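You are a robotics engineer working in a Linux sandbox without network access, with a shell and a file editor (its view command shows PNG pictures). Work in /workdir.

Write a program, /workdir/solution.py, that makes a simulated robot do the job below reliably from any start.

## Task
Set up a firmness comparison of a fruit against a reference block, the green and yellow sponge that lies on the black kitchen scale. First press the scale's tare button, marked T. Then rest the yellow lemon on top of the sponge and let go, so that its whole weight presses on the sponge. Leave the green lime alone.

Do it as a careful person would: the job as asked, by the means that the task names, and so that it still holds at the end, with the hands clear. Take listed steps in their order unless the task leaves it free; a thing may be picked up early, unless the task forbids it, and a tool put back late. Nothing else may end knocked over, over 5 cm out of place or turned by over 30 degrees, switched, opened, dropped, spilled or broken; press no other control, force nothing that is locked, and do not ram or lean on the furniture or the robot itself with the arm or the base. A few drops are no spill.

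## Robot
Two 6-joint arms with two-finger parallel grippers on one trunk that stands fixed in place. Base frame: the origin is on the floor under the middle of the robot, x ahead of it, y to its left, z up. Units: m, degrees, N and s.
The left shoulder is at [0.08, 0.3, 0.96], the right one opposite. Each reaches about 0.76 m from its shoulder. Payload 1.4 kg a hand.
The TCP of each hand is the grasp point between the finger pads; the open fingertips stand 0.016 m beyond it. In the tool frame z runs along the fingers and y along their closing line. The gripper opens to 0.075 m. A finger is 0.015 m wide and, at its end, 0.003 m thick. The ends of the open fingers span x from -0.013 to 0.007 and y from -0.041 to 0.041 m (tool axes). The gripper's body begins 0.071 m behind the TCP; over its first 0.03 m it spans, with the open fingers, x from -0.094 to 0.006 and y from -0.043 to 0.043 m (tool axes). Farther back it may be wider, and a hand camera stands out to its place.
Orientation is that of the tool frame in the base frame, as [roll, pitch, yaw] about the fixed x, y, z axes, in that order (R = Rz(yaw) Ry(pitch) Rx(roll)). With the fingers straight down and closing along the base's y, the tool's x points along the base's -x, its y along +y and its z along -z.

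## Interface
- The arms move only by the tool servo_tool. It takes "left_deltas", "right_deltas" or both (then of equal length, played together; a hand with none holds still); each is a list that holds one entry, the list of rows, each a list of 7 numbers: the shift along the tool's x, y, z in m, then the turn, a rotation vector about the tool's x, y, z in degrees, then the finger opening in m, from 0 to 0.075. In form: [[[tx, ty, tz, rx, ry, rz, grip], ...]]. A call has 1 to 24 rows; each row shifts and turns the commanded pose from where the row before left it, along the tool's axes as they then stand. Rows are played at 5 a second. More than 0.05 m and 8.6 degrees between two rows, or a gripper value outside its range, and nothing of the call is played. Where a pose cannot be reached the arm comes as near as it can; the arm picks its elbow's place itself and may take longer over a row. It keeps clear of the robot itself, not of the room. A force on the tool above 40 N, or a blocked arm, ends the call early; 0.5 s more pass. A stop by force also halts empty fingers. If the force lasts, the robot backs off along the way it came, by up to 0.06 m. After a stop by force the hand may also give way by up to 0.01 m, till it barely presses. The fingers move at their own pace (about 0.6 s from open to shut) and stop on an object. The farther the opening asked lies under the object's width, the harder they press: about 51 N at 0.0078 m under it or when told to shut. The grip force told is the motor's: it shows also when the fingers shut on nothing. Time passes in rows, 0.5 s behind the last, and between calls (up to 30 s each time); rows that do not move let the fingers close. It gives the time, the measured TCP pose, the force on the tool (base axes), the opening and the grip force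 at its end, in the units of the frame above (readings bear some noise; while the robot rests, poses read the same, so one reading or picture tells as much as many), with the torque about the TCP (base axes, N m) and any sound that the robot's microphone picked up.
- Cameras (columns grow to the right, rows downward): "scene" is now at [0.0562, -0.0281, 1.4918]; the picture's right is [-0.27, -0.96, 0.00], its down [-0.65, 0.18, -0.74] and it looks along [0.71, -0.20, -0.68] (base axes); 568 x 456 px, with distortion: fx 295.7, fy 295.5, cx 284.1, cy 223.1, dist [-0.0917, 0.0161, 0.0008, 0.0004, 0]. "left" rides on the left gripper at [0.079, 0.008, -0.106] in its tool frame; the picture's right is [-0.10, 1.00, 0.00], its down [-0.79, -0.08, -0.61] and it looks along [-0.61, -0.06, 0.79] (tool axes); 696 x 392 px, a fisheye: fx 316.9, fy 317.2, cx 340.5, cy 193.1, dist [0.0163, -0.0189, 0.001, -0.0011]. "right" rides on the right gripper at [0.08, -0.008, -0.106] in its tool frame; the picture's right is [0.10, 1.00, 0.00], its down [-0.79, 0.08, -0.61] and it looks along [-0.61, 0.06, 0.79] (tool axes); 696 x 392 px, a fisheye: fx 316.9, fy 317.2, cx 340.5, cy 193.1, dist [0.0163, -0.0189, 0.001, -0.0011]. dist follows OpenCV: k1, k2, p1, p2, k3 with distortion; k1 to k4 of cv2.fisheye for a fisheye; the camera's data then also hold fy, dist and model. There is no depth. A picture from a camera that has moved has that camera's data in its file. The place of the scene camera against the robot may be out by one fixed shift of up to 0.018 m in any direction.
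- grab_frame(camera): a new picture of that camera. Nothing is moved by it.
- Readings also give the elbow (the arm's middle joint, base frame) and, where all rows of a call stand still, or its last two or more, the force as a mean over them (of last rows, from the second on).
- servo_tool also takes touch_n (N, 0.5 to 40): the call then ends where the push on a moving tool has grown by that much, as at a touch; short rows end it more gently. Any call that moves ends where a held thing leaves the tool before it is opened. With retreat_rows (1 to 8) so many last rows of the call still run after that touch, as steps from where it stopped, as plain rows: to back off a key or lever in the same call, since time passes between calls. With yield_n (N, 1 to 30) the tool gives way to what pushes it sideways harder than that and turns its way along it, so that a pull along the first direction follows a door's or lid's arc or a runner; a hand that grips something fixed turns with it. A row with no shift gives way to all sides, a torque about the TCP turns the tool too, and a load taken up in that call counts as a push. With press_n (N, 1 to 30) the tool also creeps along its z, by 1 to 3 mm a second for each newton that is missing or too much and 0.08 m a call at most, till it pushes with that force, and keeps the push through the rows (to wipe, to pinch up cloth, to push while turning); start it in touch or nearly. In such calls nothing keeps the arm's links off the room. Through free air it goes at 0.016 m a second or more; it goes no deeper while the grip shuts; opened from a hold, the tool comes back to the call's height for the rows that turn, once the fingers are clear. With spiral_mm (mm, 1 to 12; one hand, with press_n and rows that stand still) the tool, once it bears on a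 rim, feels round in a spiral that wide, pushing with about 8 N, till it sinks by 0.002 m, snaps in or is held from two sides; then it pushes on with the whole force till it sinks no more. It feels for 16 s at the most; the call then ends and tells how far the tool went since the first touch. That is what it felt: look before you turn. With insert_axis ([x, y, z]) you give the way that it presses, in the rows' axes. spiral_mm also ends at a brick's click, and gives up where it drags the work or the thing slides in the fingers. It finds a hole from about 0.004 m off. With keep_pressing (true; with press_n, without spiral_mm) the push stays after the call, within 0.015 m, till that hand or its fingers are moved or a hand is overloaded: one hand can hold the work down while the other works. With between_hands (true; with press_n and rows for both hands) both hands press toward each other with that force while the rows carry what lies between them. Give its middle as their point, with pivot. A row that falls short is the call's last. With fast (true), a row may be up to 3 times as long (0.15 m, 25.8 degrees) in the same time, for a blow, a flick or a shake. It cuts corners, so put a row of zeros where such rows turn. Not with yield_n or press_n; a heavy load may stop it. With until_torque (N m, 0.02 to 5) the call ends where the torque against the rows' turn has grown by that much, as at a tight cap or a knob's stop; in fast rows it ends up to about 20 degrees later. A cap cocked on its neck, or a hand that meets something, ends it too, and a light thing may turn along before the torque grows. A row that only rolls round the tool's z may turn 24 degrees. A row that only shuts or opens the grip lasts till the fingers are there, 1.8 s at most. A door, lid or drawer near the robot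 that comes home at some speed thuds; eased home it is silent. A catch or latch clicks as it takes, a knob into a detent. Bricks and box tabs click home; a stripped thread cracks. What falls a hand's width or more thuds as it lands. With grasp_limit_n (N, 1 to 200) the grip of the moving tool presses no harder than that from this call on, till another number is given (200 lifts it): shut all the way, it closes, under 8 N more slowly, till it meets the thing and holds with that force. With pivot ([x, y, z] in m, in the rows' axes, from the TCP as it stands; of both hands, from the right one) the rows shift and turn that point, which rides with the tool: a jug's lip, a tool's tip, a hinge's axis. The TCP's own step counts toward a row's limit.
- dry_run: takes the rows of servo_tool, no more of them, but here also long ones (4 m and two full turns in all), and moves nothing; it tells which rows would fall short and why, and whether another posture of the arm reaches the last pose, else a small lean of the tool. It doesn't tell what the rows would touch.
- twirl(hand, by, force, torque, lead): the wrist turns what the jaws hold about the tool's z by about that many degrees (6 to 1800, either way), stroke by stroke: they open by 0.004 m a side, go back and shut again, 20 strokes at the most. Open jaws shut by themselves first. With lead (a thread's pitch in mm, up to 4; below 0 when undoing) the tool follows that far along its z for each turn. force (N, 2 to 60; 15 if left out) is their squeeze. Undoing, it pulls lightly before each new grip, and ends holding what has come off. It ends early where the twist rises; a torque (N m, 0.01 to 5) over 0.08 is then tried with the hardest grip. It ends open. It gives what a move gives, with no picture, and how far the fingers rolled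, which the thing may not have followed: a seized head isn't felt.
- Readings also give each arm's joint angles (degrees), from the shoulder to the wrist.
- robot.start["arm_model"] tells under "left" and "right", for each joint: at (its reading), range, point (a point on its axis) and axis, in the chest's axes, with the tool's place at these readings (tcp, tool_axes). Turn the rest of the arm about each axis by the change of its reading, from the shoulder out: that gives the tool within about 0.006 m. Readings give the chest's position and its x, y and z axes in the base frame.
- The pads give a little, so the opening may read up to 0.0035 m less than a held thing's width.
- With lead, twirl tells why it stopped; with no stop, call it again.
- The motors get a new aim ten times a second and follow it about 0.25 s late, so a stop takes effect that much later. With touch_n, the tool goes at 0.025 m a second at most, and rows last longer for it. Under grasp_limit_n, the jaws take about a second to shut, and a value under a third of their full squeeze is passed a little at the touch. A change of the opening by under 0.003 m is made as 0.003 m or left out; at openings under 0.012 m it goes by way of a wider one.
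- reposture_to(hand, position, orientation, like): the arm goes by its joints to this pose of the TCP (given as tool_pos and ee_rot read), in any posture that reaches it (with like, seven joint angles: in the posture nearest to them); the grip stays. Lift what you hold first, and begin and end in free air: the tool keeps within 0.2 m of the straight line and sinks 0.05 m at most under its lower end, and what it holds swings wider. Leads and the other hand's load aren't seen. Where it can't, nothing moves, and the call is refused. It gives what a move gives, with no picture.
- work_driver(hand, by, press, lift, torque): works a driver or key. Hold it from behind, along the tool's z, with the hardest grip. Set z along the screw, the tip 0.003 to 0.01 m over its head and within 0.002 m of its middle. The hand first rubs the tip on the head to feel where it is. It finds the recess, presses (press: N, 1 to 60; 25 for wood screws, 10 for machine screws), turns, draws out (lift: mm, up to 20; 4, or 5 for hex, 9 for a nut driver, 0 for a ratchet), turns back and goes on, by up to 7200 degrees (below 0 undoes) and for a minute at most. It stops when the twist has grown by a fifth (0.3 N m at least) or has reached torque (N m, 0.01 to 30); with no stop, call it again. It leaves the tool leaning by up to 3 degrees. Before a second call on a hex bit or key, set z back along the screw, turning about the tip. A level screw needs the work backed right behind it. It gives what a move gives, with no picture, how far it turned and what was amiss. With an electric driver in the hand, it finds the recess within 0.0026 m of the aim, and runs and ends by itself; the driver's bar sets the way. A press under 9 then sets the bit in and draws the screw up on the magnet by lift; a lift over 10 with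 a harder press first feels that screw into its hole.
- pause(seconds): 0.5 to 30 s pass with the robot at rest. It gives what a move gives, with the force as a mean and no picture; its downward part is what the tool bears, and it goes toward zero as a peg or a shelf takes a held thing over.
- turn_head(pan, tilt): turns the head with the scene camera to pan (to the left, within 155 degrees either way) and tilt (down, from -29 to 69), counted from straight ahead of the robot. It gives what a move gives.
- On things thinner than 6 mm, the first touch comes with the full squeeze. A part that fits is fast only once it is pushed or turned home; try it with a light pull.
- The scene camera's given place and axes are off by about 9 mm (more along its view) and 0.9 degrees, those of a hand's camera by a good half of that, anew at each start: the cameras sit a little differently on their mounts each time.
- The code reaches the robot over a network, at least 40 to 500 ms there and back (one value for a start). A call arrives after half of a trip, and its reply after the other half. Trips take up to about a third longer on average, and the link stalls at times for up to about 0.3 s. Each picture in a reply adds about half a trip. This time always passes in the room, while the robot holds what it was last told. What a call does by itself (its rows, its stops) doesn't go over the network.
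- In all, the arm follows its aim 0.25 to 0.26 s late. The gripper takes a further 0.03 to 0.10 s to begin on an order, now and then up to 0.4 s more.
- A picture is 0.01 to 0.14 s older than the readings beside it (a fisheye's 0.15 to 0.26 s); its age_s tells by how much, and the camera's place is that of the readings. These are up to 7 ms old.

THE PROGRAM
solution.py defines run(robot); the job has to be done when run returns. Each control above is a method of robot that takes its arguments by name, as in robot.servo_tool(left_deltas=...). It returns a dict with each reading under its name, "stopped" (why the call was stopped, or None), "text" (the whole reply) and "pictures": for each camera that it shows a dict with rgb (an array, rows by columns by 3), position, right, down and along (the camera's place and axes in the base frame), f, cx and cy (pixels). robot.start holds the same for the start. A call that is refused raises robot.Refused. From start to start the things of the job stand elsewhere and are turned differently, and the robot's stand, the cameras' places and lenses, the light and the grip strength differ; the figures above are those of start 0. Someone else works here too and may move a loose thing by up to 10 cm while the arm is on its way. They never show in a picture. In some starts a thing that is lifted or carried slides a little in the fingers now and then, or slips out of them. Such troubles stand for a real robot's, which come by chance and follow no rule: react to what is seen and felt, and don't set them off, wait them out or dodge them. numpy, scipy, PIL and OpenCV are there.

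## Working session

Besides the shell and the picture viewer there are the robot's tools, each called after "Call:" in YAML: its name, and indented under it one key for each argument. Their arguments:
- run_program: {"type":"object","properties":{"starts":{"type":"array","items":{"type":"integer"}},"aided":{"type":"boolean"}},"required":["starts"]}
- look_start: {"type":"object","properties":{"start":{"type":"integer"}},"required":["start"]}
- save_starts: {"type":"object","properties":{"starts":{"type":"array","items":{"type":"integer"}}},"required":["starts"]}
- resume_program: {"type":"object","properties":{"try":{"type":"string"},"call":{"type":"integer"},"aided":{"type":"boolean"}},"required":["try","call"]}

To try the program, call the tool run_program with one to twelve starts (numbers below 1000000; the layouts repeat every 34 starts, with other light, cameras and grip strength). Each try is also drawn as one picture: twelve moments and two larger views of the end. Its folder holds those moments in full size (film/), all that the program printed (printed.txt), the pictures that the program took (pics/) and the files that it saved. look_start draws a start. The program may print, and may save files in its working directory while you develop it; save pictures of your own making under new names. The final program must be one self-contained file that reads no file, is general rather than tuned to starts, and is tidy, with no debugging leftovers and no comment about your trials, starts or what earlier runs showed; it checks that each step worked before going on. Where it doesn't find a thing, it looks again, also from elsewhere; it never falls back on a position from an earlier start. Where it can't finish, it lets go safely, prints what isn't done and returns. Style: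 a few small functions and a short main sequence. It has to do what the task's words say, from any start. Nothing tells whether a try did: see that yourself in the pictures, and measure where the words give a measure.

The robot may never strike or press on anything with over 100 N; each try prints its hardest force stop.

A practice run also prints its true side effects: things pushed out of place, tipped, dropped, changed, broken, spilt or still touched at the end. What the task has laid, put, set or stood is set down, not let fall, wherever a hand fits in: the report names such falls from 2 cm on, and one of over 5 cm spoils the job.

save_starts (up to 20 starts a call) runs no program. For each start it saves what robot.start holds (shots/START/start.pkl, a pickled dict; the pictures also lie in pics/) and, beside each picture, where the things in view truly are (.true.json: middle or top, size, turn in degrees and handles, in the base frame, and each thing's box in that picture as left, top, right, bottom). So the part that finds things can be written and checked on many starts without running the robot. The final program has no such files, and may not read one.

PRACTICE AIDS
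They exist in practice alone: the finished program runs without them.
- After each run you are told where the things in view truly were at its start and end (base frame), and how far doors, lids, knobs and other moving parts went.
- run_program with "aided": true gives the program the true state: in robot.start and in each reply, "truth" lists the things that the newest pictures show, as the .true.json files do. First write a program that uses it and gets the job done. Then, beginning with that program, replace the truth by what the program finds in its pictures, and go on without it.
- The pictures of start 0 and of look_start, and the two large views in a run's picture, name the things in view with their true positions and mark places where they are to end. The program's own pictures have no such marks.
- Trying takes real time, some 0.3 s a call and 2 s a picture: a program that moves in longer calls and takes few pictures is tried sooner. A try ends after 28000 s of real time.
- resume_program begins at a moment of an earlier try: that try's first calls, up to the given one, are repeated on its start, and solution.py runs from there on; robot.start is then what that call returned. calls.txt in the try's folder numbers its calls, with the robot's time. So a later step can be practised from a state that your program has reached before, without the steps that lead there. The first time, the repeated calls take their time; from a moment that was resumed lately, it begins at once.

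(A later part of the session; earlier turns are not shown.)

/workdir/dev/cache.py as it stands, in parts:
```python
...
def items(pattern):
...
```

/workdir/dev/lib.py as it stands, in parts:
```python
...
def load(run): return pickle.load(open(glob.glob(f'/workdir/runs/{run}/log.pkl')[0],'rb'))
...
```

Call:
run_program:
  starts: [30603,30638,30673,30708,30744,30780,30817,30856,30892,30930,30973,30988]

```text
start 30603: the program ran to its end; ended at 198 s after 105 calls; force stops 0; side effects: none; picture: runs/030_start30603/film.png
truly, at the start (base frame, m): kitchen scale tare button middle [0.531, 0.054, 0.929], slid to -0.0 (shut 0.0, open 0.002); lemon middle [0.564, -0.088, 0.938]; sponge middle [0.635, 0.109, 0.944]; lime middle [0.507, 0.269, 0.933]; measuring jug middle [0.51, -0.265, 0.982], turned -90.0 degrees; top sink run drawer middle [0.624, 0.155, 0.787], slid to 0.0 (shut 0.0, open 0.475); kitchen scale middle [0.617, 0.109, 0.919], turned -90.0 degrees; kettle switch middle [0.649, -0.453, 0.948], turned to 0.0 degrees (shut 0.0, open 14.0); right sink run cupboard door middle [0.426, -0.395, 0.515], turned to 0.0 degrees (shut 0.0, open 94.0); kettle base middle [0.721, -0.368, 0.921], turned -70.0 degrees; second sink run drawer middle [0.624, 0.155, 0.641], slid to 0.0 (shut 0.0, open 0.475); kettle middle [0.732, -0.398, 1.024], turned -70.0 degrees
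truly, at the end (base frame, m): kitchen scale tare button middle [0.531, 0.054, 0.929], slid to -0.0 (shut 0.0, open 0.002); lemon middle [0.635, 0.11, 0.987]; sponge middle [0.635, 0.109, 0.944]; measuring jug middle [0.51, -0.265, 0.982], turned -90.0 degrees; lime middle [0.507, 0.269, 0.933]
truly, parts that move: kitchen scale tare button slides from 0 (shut) to 2 (open) mm: -0 at the start, -0 to 1.5 on the way, -0 at the end; top sink run drawer slides from 0 (shut) to 475 (open) mm: 0 at the start, 0 to 0 on the way, 0 at the end; kettle switch turns from 0 (shut) to 14 (open) degrees: 0 at the start, 0 to 0 on the way, 0 at the end; right sink run cupboard door turns from 0 (shut) to 94 (open) degrees: 0 at the start, 0 to 0 on the way, 0 at the end; second sink run drawer slides from 0 (shut) to 475 (open) mm: 0 at the start, 0 to 0 on the way, 0 at the end; kettle lid turns from 0 (shut) to 82 (open) degrees: -0 at the start, -0 to -0 on the way, -0 at the end
Done: the scale is tared, the lemon rests on the sponge and the display shows its weight.

start 30638: the program ran to its end; ended at 134 s after 71 calls; force stops 0; side effects: none; picture: runs/030_start30638/film.png
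truly, at the start (base frame, m): kitchen scale tare button middle [0.531, 0.173, 0.929], slid to -0.0 (shut 0.0, open 0.002); lemon middle [0.517, 0.021, 0.938]; sponge middle [0.635, 0.228, 0.944]; lime middle [0.507, 0.388, 0.933]; measuring jug middle [0.51, -0.315, 0.982], turned -90.0 degrees; kitchen scale middle [0.617, 0.228, 0.919], turned -90.0 degrees; top sink run drawer middle [0.624, 0.105, 0.787], slid to 0.0 (shut 0.0, open 0.475); kettle switch middle [0.649, -0.503, 0.948], turned to 0.0 degrees (shut 0.0, open 14.0); right sink run cupboard door middle [0.426, -0.445, 0.515], turned to 0.0 degrees (shut 0.0, open 94.0)
truly, at the end (base frame, m): kitchen scale tare button middle [0.531, 0.173, 0.929], slid to -0.0 (shut 0.0, open 0.002); lemon middle [0.632, 0.231, 0.987]; sponge middle [0.635, 0.228, 0.944]; measuring jug middle [0.51, -0.315, 0.982], turned -90.0 degrees; lime middle [0.507, 0.388, 0.933]
truly, parts that move: kitchen scale tare button slides from 0 (shut) to 2 (open) mm: -0 at the start, -0 to 1.8 on the way, -0 at the end; top sink run drawer slides from 0 (shut) to 475 (open) mm: 0 at the start, 0 to 0 on the way, 0 at the end; kettle switch turns from 0 (shut) to 14 (open) degrees: 0 at the start, 0 to 0 on the way, 0 at the end; right sink run cupboard door turns from 0 (shut) to 94 (open) degrees: 0 at the start, 0 to 0 on the way, 0 at the end; second sink run drawer slides from 0 (shut) to 475 (open) mm: 0 at the start, 0 to 0 on the way, 0 at the end
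Done: the scale is tared, the lemon rests on the sponge and the display shows its weight.

start 30673: the program ran to its end; ended at 189 s after 101 calls; force stops 0; side effects: none; picture: runs/030_start30673/film.png
truly, at the start (base frame, m): kitchen scale tare button middle [0.531, 0.058, 0.929], slid to -0.0 (shut 0.0, open 0.002); lemon middle [0.607, -0.04, 0.938]; sponge middle [0.635, 0.113, 0.944]; lime middle [0.507, 0.273, 0.933]; measuring jug middle [0.51, -0.265, 0.982], turned -90.0 degrees; top sink run drawer middle [0.624, 0.155, 0.787], slid to 0.0 (shut 0.0, open 0.475); kitchen scale middle [0.617, 0.113, 0.919], turned -90.0 degrees; kettle switch middle [0.649, -0.453, 0.948], turned to 0.0 degrees (shut 0.0, open 14.0); right sink run cupboard door middle [0.426, -0.395, 0.515], turned to 0.0 degrees (shut 0.0, open 94.0); kettle base middle [0.721, -0.368, 0.921], turned -70.0 degrees; second sink run drawer middle [0.624, 0.155, 0.641], slid to 0.0 (shut 0.0, open 0.475); kettle middle [0.732, -0.398, 1.024], turned -70.0 degrees
truly, at the end (base frame, m): kitchen scale tare button middle [0.531, 0.058, 0.929], slid to -0.0 (shut 0.0, open 0.002); lemon middle [0.637, 0.108, 0.986]; sponge middle [0.635, 0.113, 0.944]; measuring jug middle [0.51, -0.265, 0.982], turned -90.0 degrees; lime middle [0.507, 0.273, 0.933]; kettle switch middle [0.649, -0.453, 0.948], turned to 0.0 degrees (shut 0.0, open 14.0)
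truly, parts that move: kitchen scale tare button slides from 0 (shut) to 2 (open) mm: -0 at the start, -0 to 2 on the way, -0 at the end; top sink run drawer slides from 0 (shut) to 475 (open) mm: 0 at the start, 0 to 0 on the way, 0 at the end; kettle switch turns from 0 (shut) to 14 (open) degrees: 0 at the start, 0 to 0 on the way, 0 at the end; right sink run cupboard door turns from 0 (shut) to 94 (open) degrees: 0 at the start, 0 to 0 on the way, 0 at the end; second sink run drawer slides from 0 (shut) to 475 (open) mm: 0 at the start, 0 to 0 on the way, 0 at the end; kettle lid turns from 0 (shut) to 82 (open) degrees: -0 at the start, -0 to -0 on the way, -0 at the end
Done: the scale is tared, the lemon rests on the sponge and the display shows its weight.

start 30708: the program ran to its end; ended at 338 s after 201 calls; force stops 0; side effects: none; picture: runs/030_start30708/film.png
truly, at the start (base frame, m): kitchen scale tare button middle [0.531, 0.045, 0.929], slid to -0.0 (shut 0.0, open 0.002); lemon middle [0.535, -0.157, 0.938]; sponge middle [0.635, 0.1, 0.944]; lime middle [0.507, 0.26, 0.933]; measuring jug middle [0.51, -0.315, 0.982], turned -90.0 degrees; kitchen scale middle [0.617, 0.1, 0.919], turned -90.0 degrees; top sink run drawer middle [0.624, 0.105, 0.787], slid to 0.0 (shut 0.0, open 0.475); right sink run cupboard door middle [0.426, -0.445, 0.515], turned to 0.0 degrees (shut 0.0, open 94.0); kettle switch middle [0.649, -0.503, 0.948], turned to 0.0 degrees (shut 0.0, open 14.0); second sink run drawer middle [0.624, 0.105, 0.641], slid to 0.0 (shut 0.0, open 0.475)
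truly, at the end (base frame, m): kitchen scale tare button middle [0.531, 0.045, 0.929], slid to -0.0 (shut 0.0, open 0.002); lemon middle [0.632, 0.1, 0.987]; sponge middle [0.635, 0.1, 0.944]; measuring jug middle [0.51, -0.315, 0.982], turned -90.0 degrees; lime middle [0.507, 0.26, 0.933]
truly, parts that move: kitchen scale tare button slides from 0 (shut) to 2 (open) mm: -0 at the start, -0 to 1.4 on the way, -0 at the end; top sink run drawer slides from 0 (shut) to 475 (open) mm: 0 at the start, 0 to 0 on the way, 0 at the end; right sink run cupboard door turns from 0 (shut) to 94 (open) degrees: 0 at the start, 0 to 0 on the way, 0 at the end; kettle switch turns from 0 (shut) to 14 (open) degrees: 0 at the start, 0 to 0 on the way, 0 at the end; second sink run drawer slides from 0 (shut) to 475 (open) mm: 0 at the start, 0 to 0 on the way, 0 at the end; kettle lid turns from 0 (shut) to 82 (open) degrees: -0 at the start, -0 to -0 on the way, -0 at the end
Done: the scale is tared, the lemon rests on the sponge and the display shows its weight.

start 30744: the program ran to its end; ended at 146 s after 70 calls; force stops 0; side effects: none; picture: runs/030_start30744/film.png
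truly, at the start (base frame, m): kitchen scale tare button middle [0.481, 0.12, 0.929], slid to -0.0 (shut 0.0, open 0.002); lemon middle [0.565, 0.002, 0.938]; sponge middle [0.585, 0.175, 0.944]; lime middle [0.457, 0.335, 0.933]; measuring jug middle [0.46, -0.365, 0.982], turned -90.0 degrees; kitchen scale middle [0.567, 0.175, 0.919], turned -90.0 degrees; kettle switch middle [0.599, -0.553, 0.948], turned to 0.0 degrees (shut 0.0, open 14.0); top sink run drawer middle [0.574, 0.055, 0.787], slid to 0.0 (shut 0.0, open 0.475); kettle lid middle [0.673, -0.471, 1.125], turned to -0.0 degrees (shut 0.0, open 82.0); kettle middle [0.682, -0.498, 1.024], turned -70.0 degrees
truly, at the end (base frame, m): kitchen scale tare button middle [0.481, 0.12, 0.929], slid to -0.0 (shut 0.0, open 0.002); lemon middle [0.59, 0.173, 0.987]; sponge middle [0.585, 0.175, 0.944]; measuring jug middle [0.46, -0.365, 0.982], turned -90.0 degrees; lime middle [0.457, 0.335, 0.933]; kettle switch middle [0.599, -0.553, 0.948], turned to 0.0 degrees (shut 0.0, open 14.0); kettle lid middle [0.673, -0.471, 1.125], turned to -0.0 degrees (shut 0.0, open 82.0)
truly, parts that move: kitchen scale tare button slides from 0 (shut) to 2 (open) mm: -0 at the start, -0 to 2 on the way, -0 at the end; kettle switch turns from 0 (shut) to 14 (open) degrees: 0 at the start, 0 to 0 on the way, 0 at the end; top sink run drawer slides from 0 (shut) to 475 (open) mm: 0 at the start, 0 to 0 on the way, 0 at the end; kettle lid turns from 0 (shut) to 82 (open) degrees: -0 at the start, -0 to -0 on the way, -0 at the end; second sink run drawer slides from 0 (shut) to 475 (open) mm: 0 at the start, 0 to 0 on the way, 0 at the end; third sink run drawer slides from 0 (shut) to 475 (open) mm: 0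 at the start, 0 to 0 on the way, 0 at the end
Done: the scale is tared, the lemon rests on the sponge and the display shows its weight.

start 30780: the program ran to its end; ended at 151 s after 69 calls; force stops 0; side effects: none; picture: runs/030_start30780/film.png
truly, at the start (base frame, m): kitchen scale tare button middle [0.49, 0.06, 0.929], slid to -0.0 (shut 0.0, open 0.002); lemon middle [0.426, -0.155, 0.938]; sponge middle [0.594, 0.115, 0.944]; lime middle [0.466, 0.275, 0.933]; measuring jug middle [0.514, -0.365, 0.982], turned -91.0 degrees; kitchen scale middle [0.576, 0.115, 0.919], turned -90.0 degrees; top sink run drawer middle [0.624, 0.055, 0.787], slid to 0.0 (shut 0.0, open 0.475); kettle switch middle [0.649, -0.553, 0.948], turned to 0.0 degrees (shut 0.0, open 14.0); right sink run cupboard door middle [0.426, -0.495, 0.515], turned to 0.0 degrees (shut 0.0, open 94.0); kettle base middle [0.721, -0.468, 0.921], turned -70.0 degrees
truly, at the end (base frame, m): kitchen scale tare button middle [0.49, 0.06, 0.929], slid to -0.0 (shut 0.0, open 0.002); lemon middle [0.595, 0.114, 0.987]; sponge middle [0.593, 0.116, 0.944]; measuring jug middle [0.514, -0.365, 0.982], turned -91.0 degrees; lime middle [0.466, 0.275, 0.933]
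truly, parts that move: kitchen scale tare button slides from 0 (shut) to 2 (open) mm: -0 at the start, -0 to 1.8 on the way, -0 at the end; top sink run drawer slides from 0 (shut) to 475 (open) mm: 0 at the start, 0 to 0 on the way, 0 at the end; kettle switch turns from 0 (shut) to 14 (open) degrees: 0 at the start, 0 to 0 on the way, 0 at the end; right sink run cupboard door turns from 0 (shut) to 94 (open) degrees: 0 at the start, 0 to 0 on the way, 0 at the end; second sink run drawer slides from 0 (shut) to 475 (open) mm: 0 at the start, 0 to 0 on the way, 0 at the end
Done: the scale is tared, the lemon rests on the sponge and the display shows its weight.

start 30817: the program ran to its end; ended at 126 s after 69 calls; force stops 0; side effects: none; picture: runs/030_start30817/film.png
truly, at the start (base frame, m): kitchen scale tare button middle [0.481, -0.048, 0.929], slid to -0.0 (shut 0.0, open 0.002); lemon middle [0.551, -0.213, 0.938]; sponge middle [0.585, 0.007, 0.944]; lime middle [0.457, 0.167, 0.933]; measuring jug middle [0.46, -0.515, 0.982], turned -90.0 degrees; kitchen scale middle [0.567, 0.007, 0.919], turned -90.0 degrees; kettle switch middle [0.599, -0.703, 0.948], turned to 0.0 degrees (shut 0.0, open 14.0)
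truly, at the end (base frame, m): kitchen scale tare button middle [0.481, -0.048, 0.929], slid to -0.0 (shut 0.0, open 0.002); lemon middle [0.587, 0.007, 0.987]; sponge middle [0.585, 0.007, 0.944]; measuring jug middle [0.46, -0.515, 0.982], turned -90.0 degrees; lime middle [0.457, 0.167, 0.933]
truly, parts that move: kitchen scale tare button slides from 0 (shut) to 2 (open) mm: -0 at the start, -0 to 2 on the way, -0 at the end; kettle switch turns from 0 (shut) to 14 (open) degrees: 0 at the start, 0 to 0 on the way, 0 at the end; top sink run drawer slides from 0 (shut) to 475 (open) mm: 0 at the start, 0 to 0 on the way, 0 at the end; second sink run drawer slides from 0 (shut) to 475 (open) mm: 0 at the start, 0 to 0 on the way, 0 at the end
Done: the scale is tared, the lemon rests on the sponge and the display shows its weight.

start 30856: the program ran to its end; ended at 130 s after 70 calls; force stops 0; side effects: none; picture: runs/030_start30856/film.png
truly, at the start (base frame, m): kitchen scale tare button middle [0.531, 0.09, 0.929], slid to -0.0 (shut 0.0, open 0.002); lemon middle [0.483, -0.078, 0.938]; sponge middle [0.635, 0.145, 0.944]; lime middle [0.507, 0.305, 0.933]; measuring jug middle [0.51, -0.265, 0.982], turned -90.0 degrees; kitchen scale middle [0.617, 0.145, 0.919], turned -90.0 degrees; top sink run drawer middle [0.624, 0.155, 0.787], slid to 0.0 (shut 0.0, open 0.475); kettle switch middle [0.649, -0.453, 0.948], turned to 0.0 degrees (shut 0.0, open 14.0); right sink run cupboard door middle [0.426, -0.395, 0.515], turned to 0.0 degrees (shut 0.0, open 94.0); kettle base middle [0.721, -0.368, 0.921], turned -70.0 degrees; second sink run drawer middle [0.624, 0.155, 0.641], slid to 0.0 (shut 0.0, open 0.475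); kettle middle [0.732, -0.398, 1.024], turned -70.0 degrees
truly, at the end (base frame, m): kitchen scale tare button middle [0.531, 0.09, 0.929], slid to -0.0 (shut 0.0, open 0.002); lemon middle [0.633, 0.146, 0.987]; sponge middle [0.635, 0.145, 0.944]; lime middle [0.507, 0.305, 0.933]; measuring jug middle [0.51, -0.265, 0.982], turned -90.0 degrees
truly, parts that move: kitchen scale tare button slides from 0 (shut) to 2 (open) mm: -0 at the start, -0 to 2 on the way, -0 at the end; top sink run drawer slides from 0 (shut) to 475 (open) mm: 0 at the start, 0 to 0 on the way, 0 at the end; kettle switch turns from 0 (shut) to 14 (open) degrees: 0 at the start, 0 to 0 on the way, 0 at the end; right sink run cupboard door turns from 0 (shut) to 94 (open) degrees: 0 at the start, 0 to 0 on the way, 0 at the end; second sink run drawer slides from 0 (shut) to 475 (open) mm: 0 at the start, 0 to 0 on the way, 0 at the end; kettle lid turns from 0 (shut) to 82 (open) degrees: -0 at the start, -0 to -0 on the way, -0 at the end
Done: the scale is tared, the lemon rests on the sponge and the display shows its weight.

start 30892: the program ran to its end; ended at 135 s after 65 calls; force stops 0; side effects: none; picture: runs/030_start30892/film.png
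truly, at the start (base frame, m): kitchen scale tare button middle [0.481, -0.06, 0.929], slid to -0.0 (shut 0.0, open 0.002); lemon middle [0.505, -0.155, 0.938]; sponge middle [0.585, -0.005, 0.944]; lime middle [0.457, 0.155, 0.933]; measuring jug middle [0.46, -0.515, 0.982], turned -90.0 degrees; kitchen scale middle [0.567, -0.005, 0.919], turned -90.0 degrees; kettle switch middle [0.599, -0.703, 0.948], turned to 0.0 degrees (shut 0.0, open 14.0)
truly, at the end (base frame, m): kitchen scale tare button middle [0.481, -0.06, 0.929], slid to -0.0 (shut 0.0, open 0.002); lemon middle [0.584, -0.005, 0.987]; sponge middle [0.585, -0.005, 0.944]; measuring jug middle [0.46, -0.515, 0.982], turned -90.0 degrees
truly, parts that move: kitchen scale tare button slides from 0 (shut) to 2 (open) mm: -0 at the start, -0 to 2 on the way, -0 at the end; kettle switch turns from 0 (shut) to 14 (open) degrees: 0 at the start, 0 to 0 on the way, 0 at the end; top sink run drawer slides from 0 (shut) to 475 (open) mm: 0 at the start, 0 to 0 on the way, 0 at the end; second sink run drawer slides from 0 (shut) to 475 (open) mm: 0 at the start, 0 to 0 on the way, 0 at the end; third sink run drawer slides from 0 (shut) to 475 (open) mm: 0 at the start, 0 to 0 on the way, 0 at the end
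Done: the scale is tared, the lemon rests on the sponge and the display shows its weight.

start 30930: the program ran to its end; ended at 124 s after 71 calls; force stops 0; side effects: none; picture: runs/030_start30930/film.png
truly, at the start (base frame, m): kitchen scale tare button middle [0.494, 0.06, 0.929], slid to -0.0 (shut 0.0, open 0.002); lemon middle [0.468, -0.109, 0.938]; sponge middle [0.598, 0.115, 0.944]; lime middle [0.47, 0.275, 0.933]; measuring jug middle [0.51, -0.365, 0.982], turned -90.0 degrees; kitchen scale middle [0.58, 0.115, 0.919], turned -90.0 degrees; top sink run drawer middle [0.624, 0.055, 0.787], slid to 0.0 (shut 0.0, open 0.475); kettle switch middle [0.649, -0.553, 0.948], turned to 0.0 degrees (shut 0.0, open 14.0); right sink run cupboard door middle [0.426, -0.495, 0.515], turned to 0.0 degrees (shut 0.0, open 94.0); kettle base middle [0.721, -0.468, 0.921], turned -70.0 degrees
truly, at the end (base frame, m): kitchen scale tare button middle [0.494, 0.06, 0.929], slid to -0.0 (shut 0.0, open 0.002); lemon middle [0.595, 0.116, 0.987]; sponge middle [0.598, 0.115, 0.944]; measuring jug middle [0.51, -0.365, 0.982], turned -90.0 degrees; lime middle [0.47, 0.275, 0.933]
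truly, parts that move: kitchen scale tare button slides from 0 (shut) to 2 (open) mm: -0 at the start, -0 to 2 on the way, -0 at the end; top sink run drawer slides from 0 (shut) to 475 (open) mm: 0 at the start, 0 to 0 on the way, 0 at the end; kettle switch turns from 0 (shut) to 14 (open) degrees: 0 at the start, 0 to 0 on the way, 0 at the end; right sink run cupboard door turns from 0 (shut) to 94 (open) degrees: 0 at the start, 0 to 0 on the way, 0 at the end; second sink run drawer slides from 0 (shut) to 475 (open) mm: 0 at the start, 0 to 0 on the way, 0 at the end
Done: the scale is tared, the lemon rests on the sponge and the display shows its weight.

start 30973: the program ran to its end; ended at 183 s after 101 calls; force stops 0; side effects: none; picture: runs/030_start30973/film.png
truly, at the start (base frame, m): kitchen scale tare button middle [0.441, 0.11, 0.929], slid to -0.0 (shut 0.0, open 0.002); lemon middle [0.443, -0.062, 0.938]; sponge middle [0.545, 0.165, 0.944]; lime middle [0.417, 0.325, 0.933]; measuring jug middle [0.46, -0.315, 0.982], turned -90.0 degrees; kitchen scale middle [0.527, 0.165, 0.919], turned -90.0 degrees; kettle switch middle [0.599, -0.503, 0.948], turned to 0.0 degrees (shut 0.0, open 14.0); top sink run drawer middle [0.574, 0.105, 0.787], slid to 0.0 (shut 0.0, open 0.475); kettle middle [0.682, -0.448, 1.024], turned -70.0 degrees; kettle lid middle [0.673, -0.421, 1.125], turned to -0.0 degrees (shut 0.0, open 82.0); kettle base middle [0.671, -0.418, 0.921], turned -70.0 degrees
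truly, at the end (base frame, m): kitchen scale tare button middle [0.441, 0.11, 0.929], slid to -0.0 (shut 0.0, open 0.002); lemon middle [0.544, 0.165, 0.987]; sponge middle [0.545, 0.165, 0.944]; lime middle [0.417, 0.325, 0.933]; measuring jug middle [0.46, -0.315, 0.982], turned -90.0 degrees; kettle switch middle [0.599, -0.503, 0.948], turned to 0.0 degrees (shut 0.0, open 14.0); kettle lid middle [0.673, -0.421, 1.125], turned to -0.0 degrees (shut 0.0, open 82.0)
truly, parts that move: kitchen scale tare button slides from 0 (shut) to 2 (open) mm: -0 at the start, -0 to 2 on the way, -0 at the end; kettle switch turns from 0 (shut) to 14 (open) degrees: 0 at the start, 0 to 0 on the way, 0 at the end; top sink run drawer slides from 0 (shut) to 475 (open) mm: 0 at the start, 0 to 0 on the way, 0 at the end; kettle lid turns from 0 (shut) to 82 (open) degrees: -0 at the start, -0 to -0 on the way, -0 at the end; second sink run drawer slides from 0 (shut) to 475 (open) mm: 0 at the start, 0 to 0 on the way, 0 at the end
Done: the scale is tared, the lemon rests on the sponge and the display shows its weight.

start 30988: the program ran to its end; ended at 234 s after 131 calls; force stops 0; side effects: none; picture: runs/030_start30988/film.png
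truly, at the start (base frame, m): kitchen scale tare button middle [0.481, 0.067, 0.929], slid to -0.0 (shut 0.0, open 0.002); lemon middle [0.543, -0.16, 0.938]; sponge middle [0.585, 0.122, 0.944]; lime middle [0.457, 0.282, 0.933]; measuring jug middle [0.46, -0.415, 0.982], turned -90.0 degrees; kitchen scale middle [0.567, 0.122, 0.919], turned -90.0 degrees; kettle switch middle [0.599, -0.603, 0.948], turned to 0.0 degrees (shut 0.0, open 14.0); kettle lid middle [0.673, -0.521, 1.125], turned to -0.0 degrees (shut 0.0, open 82.0)
truly, at the end (base frame, m): kitchen scale tare button middle [0.481, 0.067, 0.929], slid to -0.0 (shut 0.0, open 0.002); lemon middle [0.585, 0.122, 0.987]; sponge middle [0.585, 0.122, 0.944]; measuring jug middle [0.46, -0.415, 0.982], turned -90.0 degrees; lime middle [0.457, 0.282, 0.933]; kettle switch middle [0.599, -0.603, 0.948], turned to 0.0 degrees (shut 0.0, open 14.0); kettle lid middle [0.673, -0.521, 1.125], turned to -0.0 degrees (shut 0.0, open 82.0)
truly, parts that move: kitchen scale tare button slides from 0 (shut) to 2 (open) mm: -0 at the start, -0 to 2 on the way, -0 at the end; kettle switch turns from 0 (shut) to 14 (open) degrees: 0 at the start, 0 to 0 on the way, 0 at the end; kettle lid turns from 0 (shut) to 82 (open) degrees: -0 at the start, -0 to -0 on the way, -0 at the end; top sink run drawer slides from 0 (shut) to 475 (open) mm: 0 at the start, 0 to 0 on the way, 0 at the end; second sink run drawer slides from 0 (shut) to 475 (open) mm: 0 at the start, 0 to 0 on the way, 0 at the end
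Done: the scale is tared, the lemon rests on the sponge and the display shows its weight.
```

```bash
cd /workdir && for d in runs/030_*; do echo $d $(ls $d/pics/*scene.png | tail -1) "| $(cat $d/printed.txt | tr '\n' ' ')"; done; ls runs/030_start30603 runs/030_start30603/film; sed -n 308,422p solution.py
```

```text
runs/030_start30603 runs/030_start30603/pics/130_scene.png | Done: the scale is tared, the lemon rests on the sponge and the display shows its weight. 
runs/030_start30638 runs/030_start30638/pics/089_scene.png | Done: the scale is tared, the lemon rests on the sponge and the display shows its weight. 
runs/030_start30673 runs/030_start30673/pics/125_scene.png | Done: the scale is tared, the lemon rests on the sponge and the display shows its weight. 
runs/030_start30708 runs/030_start30708/pics/235_scene.png | Done: the scale is tared, the lemon rests on the sponge and the display shows its weight. 
runs/030_start30744 runs/030_start30744/pics/090_scene.png | Done: the scale is tared, the lemon rests on the sponge and the display shows its weight. 
runs/030_start30780 runs/030_start30780/pics/088_scene.png | Done: the scale is tared, the lemon rests on the sponge and the display shows its weight. 
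runs/030_start30817 runs/030_start30817/pics/087_scene.png | Done: the scale is tared, the lemon rests on the sponge and the display shows its weight. 
runs/030_start30856 runs/030_start30856/pics/089_scene.png | Done: the scale is tared, the lemon rests on the sponge and the display shows its weight. 
runs/030_start30892 runs/030_start30892/pics/084_scene.png | Done: the scale is tared, the lemon rests on the sponge and the display shows its weight. 
runs/030_start30930 runs/030_start30930/pics/088_scene.png | Done: the scale is tared, the lemon rests on the sponge and the display shows its weight. 
runs/030_start30973 runs/030_start30973/pics/125_scene.png | Done: the scale is tared, the lemon rests on the sponge and the display shows its weight. 
runs/030_start30988 runs/030_start30988/pics/158_scene.png | Done: the scale is tared, the lemon rests on the sponge and the display shows its weight. 
runs/030_start30603:
calls.txt
film
film.png
pics
printed.txt
solution.py

runs/030_start30603/film:
00_0s.png
01_14s.png
02_33s.png
03_45s.png
04_62s.png
05_73s.png
06_94s.png
07_114s.png
08_138s.png
09_154s.png
10_183s.png
11_198s.png
            shift, spin = pos - self.aim.pos, Rotation.from_matrix(self.aim.rot.T @ rot).as_rotvec()
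            count = int(max(np.linalg.norm(shift), np.linalg.norm(spin) / 3) / step) + 1
            for done in np.arange(count) / count:
                axes = self.aim.rot @ Rotation.from_rotvec(spin * done).as_matrix()
                rows.append([*(shift @ axes / count).tolist(), *(np.degrees(spin) / count).tolist(), self.grip])
            self.aim = Pose(pos, rot)
        self.parked = False
        self.play(rows)

    def within_reach(self, pos, rot):
        """The pose, drawn level toward the shoulder by as much as the arm lacks to reach it."""
        inward = (SHOULDER * [1, self.side, 1] - pos) * [1, 1, 0]
        places = pos + np.linspace(0, 0.06, 31)[:, None] * inward / np.linalg.norm(inward)
        return Pose(places[np.argmax(joints_for(self.side, places, rot)[1] > 0.003)], rot)

    def shift(self, by, step=0.01):
        self.follow([Pose(self.aim.pos + by, self.aim.rot)], step)

    def bring(self, point, goal):
        """Bring a point of the tool frame to the goal, making up for what the soft joints trail.

        The height is corrected by halves, because friction makes a stretched arm overshoot it."""
        for share in 1, 0.5, 0.5:
            error = (goal - placed(point, self.pose)) * [1, 1, share]
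            if np.linalg.norm(error) > 0.0018:
                self.follow([self.within_reach(self.aim.pos + error, self.aim.rot)], step=0.006)
        if np.linalg.norm((goal - placed(point, self.pose))[:2]) > 0.015:
            raise Trouble(f"the {self.name} hand does not get to its goal")

    def swing(self, *goals):
        poses, joints = [], np.clip(joints_for(self.side, *self.aim)[0], LOWEST, HIGHEST)
        for goal in np.clip(goals, LOWEST, HIGHEST):
            count = int(np.abs(goal - joints).max() / 0.07) + 2
            poses += [pose_at(self.side, between) for between in np.linspace(joints, goal, count)[1:]]
            joints = goal
        self.follow(poses, 0.045)

    def set_grip(self, *openings, **options):
        self.grip = openings[-1]
        self.play([[0.0] * 6 + [float(opening)] for opening in openings], **options)

    def touch_down(self):
        """Sink until what the hand holds bears lightly on something."""
        for _ in range(5):
            before, down = self.pose.pos[2], (-UP @ self.aim.rot).tolist()
            self.note(self.robot.servo_tool(**{self.name + "_deltas": [[[0.0] * 7] * 10]}, press_n=2, insert_axis=down))
            self.aim = Pose(self.pose.pos, self.aim.rot)
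            if before - self.pose.pos[2] < 0.02:
                return

    def enter(self, pose):
        """From the parked posture to the pose, coming down on it from high above the worktop."""
        joints, views = joints_for(self.side, *pose)[0], []
        for goal in np.r_[joints[0], PARKED[1:]], joints + RAISE, joints:
            if self.lens_shift is None:
                views.append(self.look())
            self.swing(goal)
        if views:
            self.lens_shift = lens_shift(views + [self.look()], self.pose)

    def park(self):
        """Rise clear of the worktop and swing aside, out of the head camera's view."""
        if self.parked:
            return
        joints = joints_for(self.side, *self.aim)[0]
        if self.aim.pos[2] < WORKTOP and self.aim.pos[0] < 0.36:
            self.follow([Pose(self.aim.pos * [1, 1, 0] + [-0.02, 0, 1.04], self.aim.rot @ turn("Y", np.radians(-10)))], 0.03)
            self.swing(PARKED)
        else:
            self.swing(joints + RAISE * (self.aim.pos[2] < 1.2), np.r_[joints[0], PARKED[1:]], PARKED)
        self.restate_aim()
        self.parked = True

    def restate_aim(self):
        """Tell the aim as a whole pose, so that the errors of relative rows do not add up."""
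        position, angles = self.aim.pos.tolist(), Rotation.from_matrix(self.aim.rot).as_euler("xyz", degrees=True).tolist()
        with suppress(self.robot.Refused):
            self.note(self.robot.reposture_to(hand=self.name, position=position, orientation=angles, like=self.joints))

    def look(self):
        picture = self.robot.grab_frame(camera=self.name)["pictures"][self.name]
        return View(picture, np.zeros(3) if self.lens_shift is None else self.pose.rot @ self.lens_shift)


def lens_shift(views, tool):
    """How far a hand camera sits off its told place (tool axes), judged by where it shows the open fingertips.

    The fingers are what stays dark in all views. Returns None if the tips do not stand out."""
    view, bright, seen = views[-1], np.max([view.bright for view in views], axis=0), []
    for column, row in view.pixels(placed(OPEN_TIPS, tool)).astype(int):
        window = bright[row - 70:row + 90, column - 80:column + 80]
        labels = ndimage.label(window < (np.percentile(window[-30:], 10) + np.percentile(window[:50], 10)) / 2)[0]
        rows, columns = np.nonzero(labels == np.bincount(labels[-1], labels[-1] > 0).argmax())
        seen.append([column - 80 + columns[rows <= rows.min() + 5].mean(), row - 70 + rows.min()])
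    rays, eye = view.rays(seen) @ tool.rot, (view.eye - tool.pos) @ tool.rot
    solution = least_squares(lambda shift: np.cross(OPEN_TIPS - eye - shift, rays).ravel(), np.zeros(3))
    return solution.x if np.abs(solution.fun).max() < 0.002 and np.linalg.norm(solution.x) < 0.025 else None


# The worktop and the choice of hand poses

HEADINGS, LEANS = np.radians(np.arange(-110, 111, 5)), np.radians(np.arange(-10, 63, 4))
CELL, CORNER = 0.01, np.array([0.25, -0.65, WORKTOP])
STAND_OFF, LIFT = 0.09, 0.075
BALLS = np.array([  # round hand and forearm: x, y, z in the tool frame, radius, share of the way on to the shoulder
    [-0.003, 0.039, 0.008, 0.005, 0], [-0.003, -0.039, 0.008, 0.005, 0], [-0.012, 0.040, -0.025, 0.016, 0],
    [-0.012, -0.040, -0.025, 0.016, 0], [-0.040, 0.035, -0.075, 0.045, 0], [-0.040, -0.035, -0.075, 0.045, 0],
    [-0.044, 0.0, -0.120, 0.060, 0], [-0.044, 0.0, -0.190, 0.060, 0], [0.040, 0.0, -0.130, 0.020, 0],
    [0.088, 0.0, -0.118, 0.020, 0], [*WRIST, 0.045, 0.18], [*WRIST, 0.040, 0.34]])


def over(points, pose, body, rim=0.0):
    """Whether points lie over a thing's footprint, grown by rim."""
    local = ((points - pose.pos) @ pose.rot)[..., :2]
    return ((local > body.min(axis=0)[:2] - rim) & (local < body.max(axis=0)[:2] + rim)).all(axis=-1)
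```

View /workdir/runs/030_start30708/film.png

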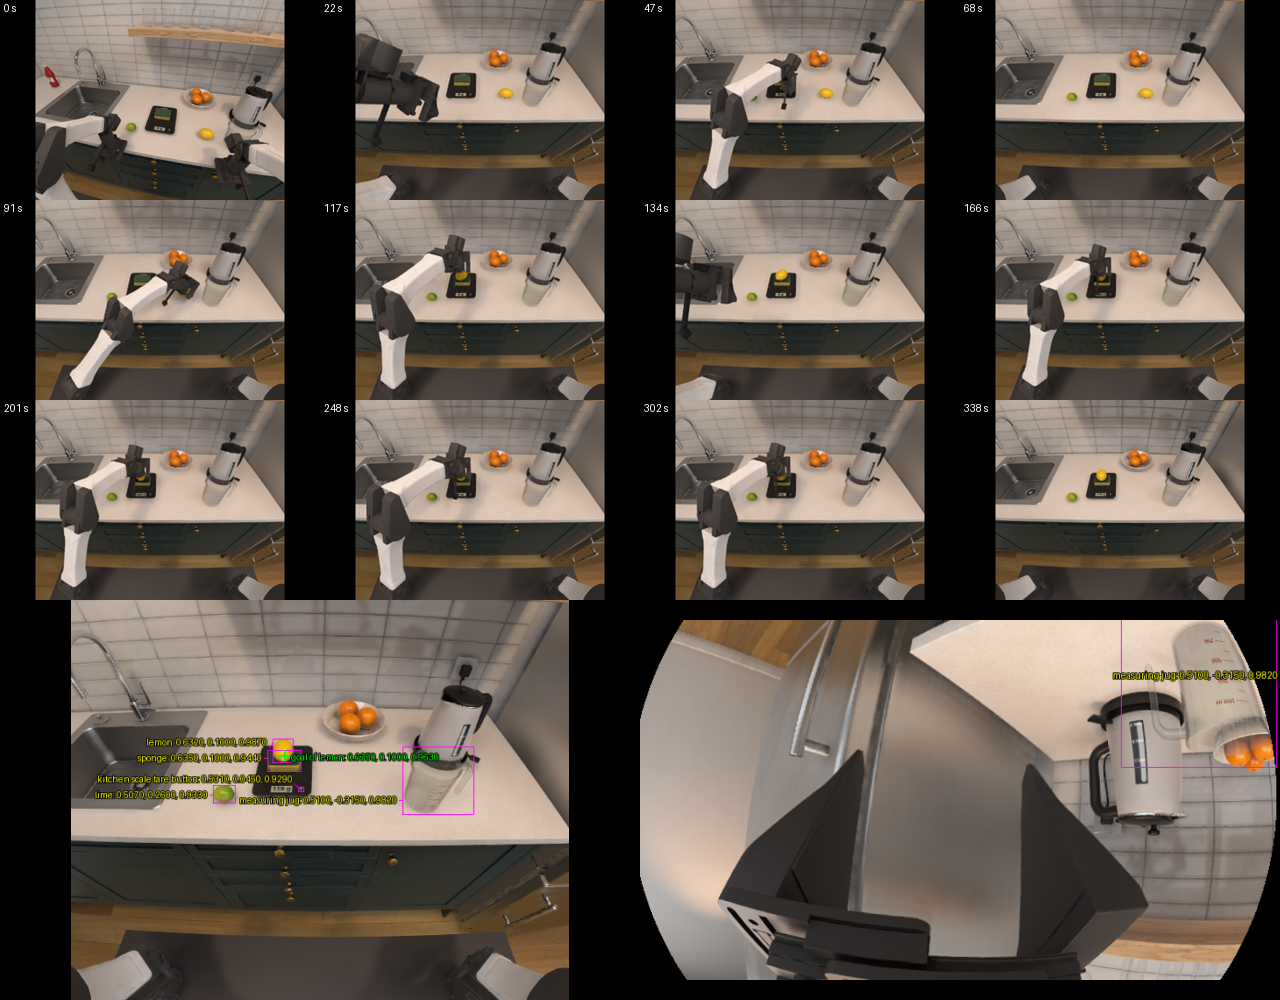

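```bash
cd /workdir && cat > dev/end30.py <<'E'
import glob, json, numpy as np, cv2
from PIL import Image
sp={30603:(.617,.109),30638:(.617,.228),30673:(.617,.113),30708:(.617,.1),30744:(.567,.175),30780:(.576,.115),30817:(.567,.007),30856:(.617,.145),30892:(.567,-.005),30930:(.58,.115),30973:(.527,.165),30988:(.567,.122)}
tiles=[]
for s,(x,y) in sp.items():
    f=sorted(glob.glob(f'runs/030_start{s}/pics/*scene.png'))[-1]
    im=np.array(Image.open(f).convert('RGB'))
    j=json.load(open(f[:-4]+'.json'))
    j=j.get('camera',j) if isinstance(j.get('camera',None),dict) else j
    try:
        R=np.c_[j['right'],j['down'],j['along']]; l=(np.array([x-.01,y,.945])-j['position'])@R
        u,v=j['cx']+j['f']*l[0]/l[2], j['cy']+j['f']*l[1]/l[2]
    except Exception as e:
        print(j); raise
    u,v=int(u),int(v)
    t=cv2.resize(im[v-42:v+42,u-48:u+48],None,fx=4,fy=4,interpolation=cv2.INTER_LANCZOS4)
    cv2.putText(t,str(s),(5,18),0,.6,(255,0,0),2)
    tiles.append(t)
Image.fromarray(np.vstack([np.hstack(tiles[i:i+4]) for i in range(0,12,4)])).save('dev/end30.png')
E
python dev/end30.py; for d in runs/030_*; do echo $d $(grep -c "press_n" $d/calls.txt) $(cmp $d/solution.py solution.py && echo same); done; head -c 1200 runs/030_start30603/calls.txt
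```

```text
runs/030_start30603 0 same
runs/030_start30638 0 same
runs/030_start30673 0 same
runs/030_start30708 0 same
runs/030_start30744 0 same
runs/030_start30780 0 same
runs/030_start30817 0 same
runs/030_start30856 0 same
runs/030_start30892 0 same
runs/030_start30930 0 same
runs/030_start30973 0 same
runs/030_start30988 0 same
1 1.9 s servo_tool
2 5.0 s servo_tool
3 5.9 s reposture_to
4 7.8 s servo_tool
5 11.0 s servo_tool
6 11.9 s reposture_to
7 13.3 s turn_head
8 13.6 s grab_frame
9 17.4 s grab_frame
10 22.6 s servo_tool
11 22.9 s grab_frame
12 25.4 s servo_tool
13 25.6 s grab_frame
14 27.5 s servo_tool
15 27.8 s grab_frame
16 33.3 s servo_tool
17 33.5 s grab_frame
18 38.3 s servo_tool
19 38.6 s grab_frame
20 40.8 s servo_tool
21 41.8 s servo_tool
22 42.7 s servo_tool
23 42.9 s grab_frame
24 44.7 s servo_tool
25 45.7 s servo_tool
26 45.9 s grab_frame
27 48.9 s servo_tool
28 50.2 s servo_tool
29 51.5 s servo_tool
30 52.8 s servo_tool
31 55.1 s servo_tool
32 55.4 s grab_frame
33 61.9 s servo_tool
34 64.6 s servo_tool
35 65.5 s reposture_to
36 66.9 s servo_tool
37 68.1 s turn_head
38 68.3 s grab_frame
39 72.9 s turn_head
40 73.1 s grab_frame
41 77.6 s grab_frame
42 82.3 s servo_tool
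43 82.5 s grab_frame
44 85.4 s servo_tool
45 85.6 s grab_frame
46 87.6 s servo_tool
47 87.8 s grab_frame
48 88.3 s grab_frame
49 90.8 s servo_tool
50 91.7 s servo_tool
51 92.0 s grab_frame
52 94.1 s servo_tool
53 95.0 s servo_tool
54 95.2 s grab_frame
55 97.3 s servo_tool
56 98.3 s servo_tool
57 98.5 s grab_frame
58 101.0 s se
```

View /workdir/dev/end30.png

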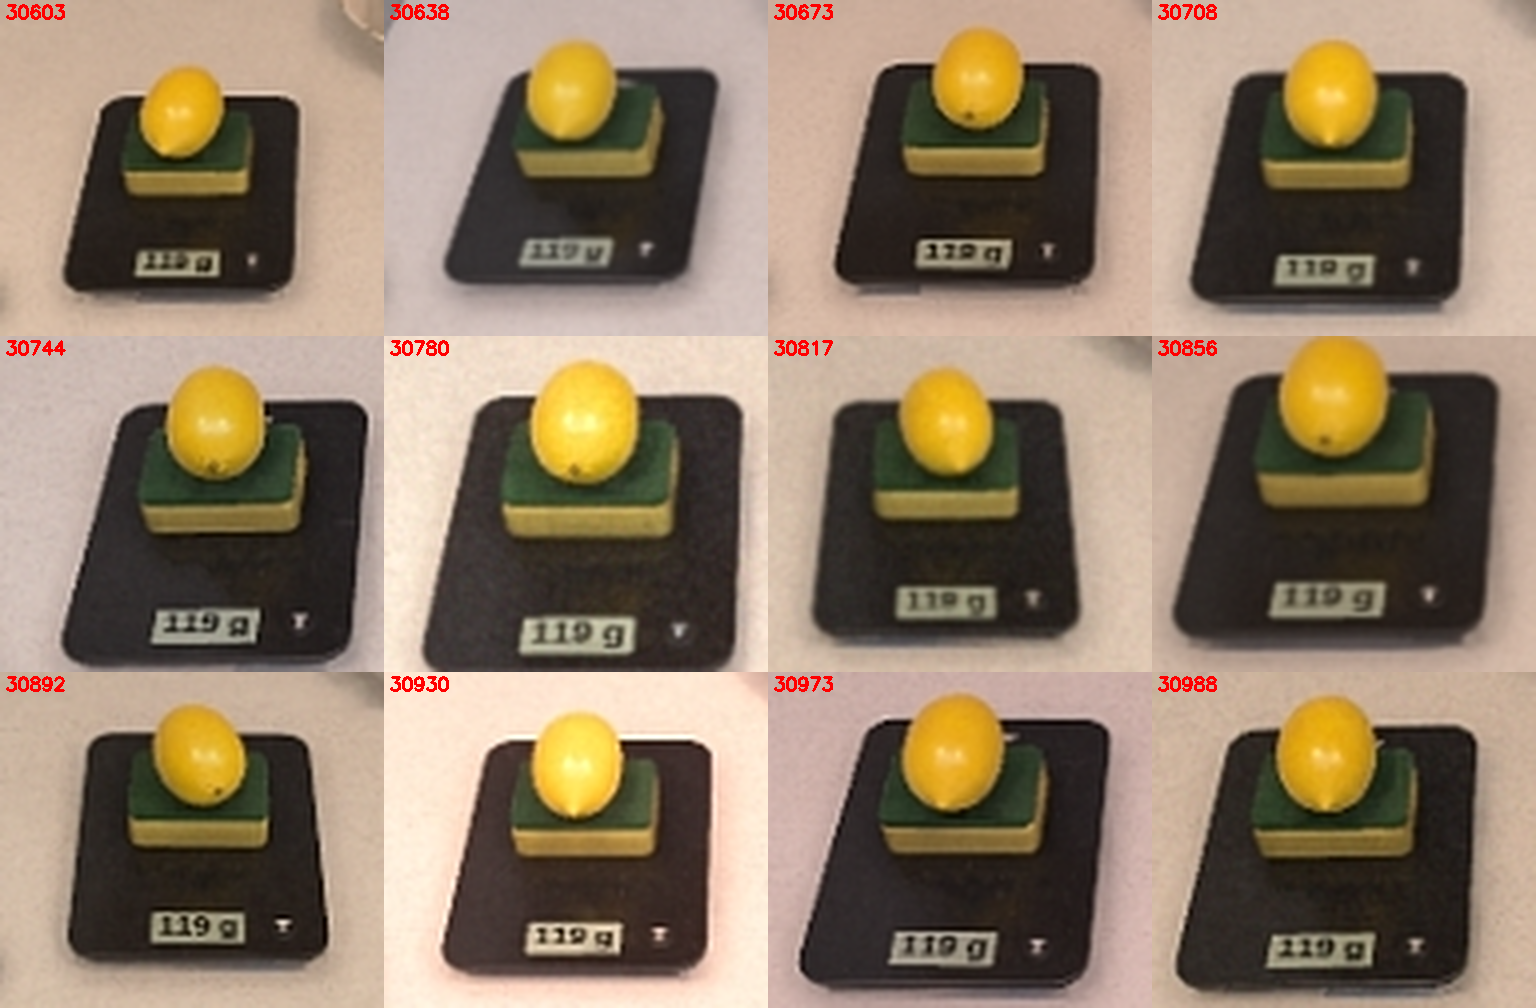

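```bash
cd /workdir && cat > dev/mid30.py <<'E'
import glob, json, numpy as np, cv2
from PIL import Image
sp={30603:(.617,.109),30673:(.617,.113),30708:(.617,.1),30973:(.527,.165),30988:(.567,.122)}
rows=[]
for s,(x,y) in sp.items():
    tiles=[]
    for f in sorted(glob.glob(f'runs/030_start{s}/pics/*scene.png')):
        j=json.load(open(f[:-4]+'.json'))
        j=j.get('camera',j) if isinstance(j.get('camera',None),dict) else j
        tiles.append((f,j))
    print(s,len(tiles),[t[0][-13:-10] for t in tiles])
E
python dev/mid30.py; grep -c grab_frame runs/030_start30708/calls.txt; grep -n -A1 turn_head runs/030_start30708/calls.txt | head -40; ls runs/030_start30603/pics | grep png | tr '\n' ' '
```

```text
30603 6 ['000', '010', '049', '051', '089', '130']
30673 6 ['000', '010', '047', '049', '084', '125']
30708 9 ['000', '010', '047', '050', '089', '125', '164', '198', '235']
30973 6 ['000', '008', '043', '046', '088', '125']
30988 7 ['000', '008', '039', '042', '079', '121', '158']
47
7:7 12.8 s turn_head
8-8 12.9 s grab_frame
--
37:37 62.3 s turn_head
38-38 62.4 s grab_frame
39:39 67.5 s turn_head
40-40 67.6 s grab_frame
--
70:70 126.3 s turn_head
71-71 126.4 s grab_frame
--
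100:100 179.4 s turn_head
101-101 179.5 s grab_frame
--
135:135 233.7 s turn_head
136-136 233.7 s grab_frame
--
166:166 285.1 s turn_head
167-167 285.1 s grab_frame
--
200:200 337.8 s turn_head
201-201 337.8 s grab_frame
000_left.png 000_right.png 000_scene.png 010_scene.png 011_left.png 014_left.png 016_left.png 018_left.png 022_left.png 025_left.png 029_left.png 033_left.png 040_left.png 049_scene.png 051_scene.png 052_right.png 055_right.png 057_right.png 060_right.png 061_right.png 064_right.png 068_right.png 071_right.png 089_scene.png 094_left.png 099_left.png 102_left.png 106_left.png 112_left.png 117_left.png 130_scene.png 
```

```bash
cd /workdir && cat > dev/mid30.py <<'E'
import glob, json, numpy as np, cv2
from PIL import Image
sp={30603:(.617,.109),30673:(.617,.113),30708:(.617,.1),30973:(.527,.165),30988:(.567,.122)}
rows=[]
for s,(x,y) in sp.items():
    tiles=[]
    for f in sorted(glob.glob(f'runs/030_start{s}/pics/*scene.png'))[3:]:
        im=np.array(Image.open(f).convert('RGB'))
        j=json.load(open(f[:-4]+'.json'))
        j=j.get('camera',j) if isinstance(j.get('camera',None),dict) else j
        R=np.c_[j['right'],j['down'],j['along']]; l=(np.array([x-.03,y-.06,.945])-j['position'])@R
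        u,v=int(j['cx']+j['f']*l[0]/l[2]), int(j['cy']+j['f']*l[1]/l[2])
        t=cv2.resize(im[v-48:v+48,u-60:u+60],None,fx=2.4,fy=2.4,interpolation=cv2.INTER_LANCZOS4)
        cv2.putText(t,f'{s} {f[-13:-10]}',(5,16),0,.5,(255,0,0),1)
        tiles.append(t)
    tiles+= [np.zeros_like(tiles[0])]*(6-len(tiles))
    rows.append(np.hstack(tiles))
Image.fromarray(np.vstack(rows)).save('dev/mid30.png')
E
python dev/mid30.py
```

```text
(no output)
```

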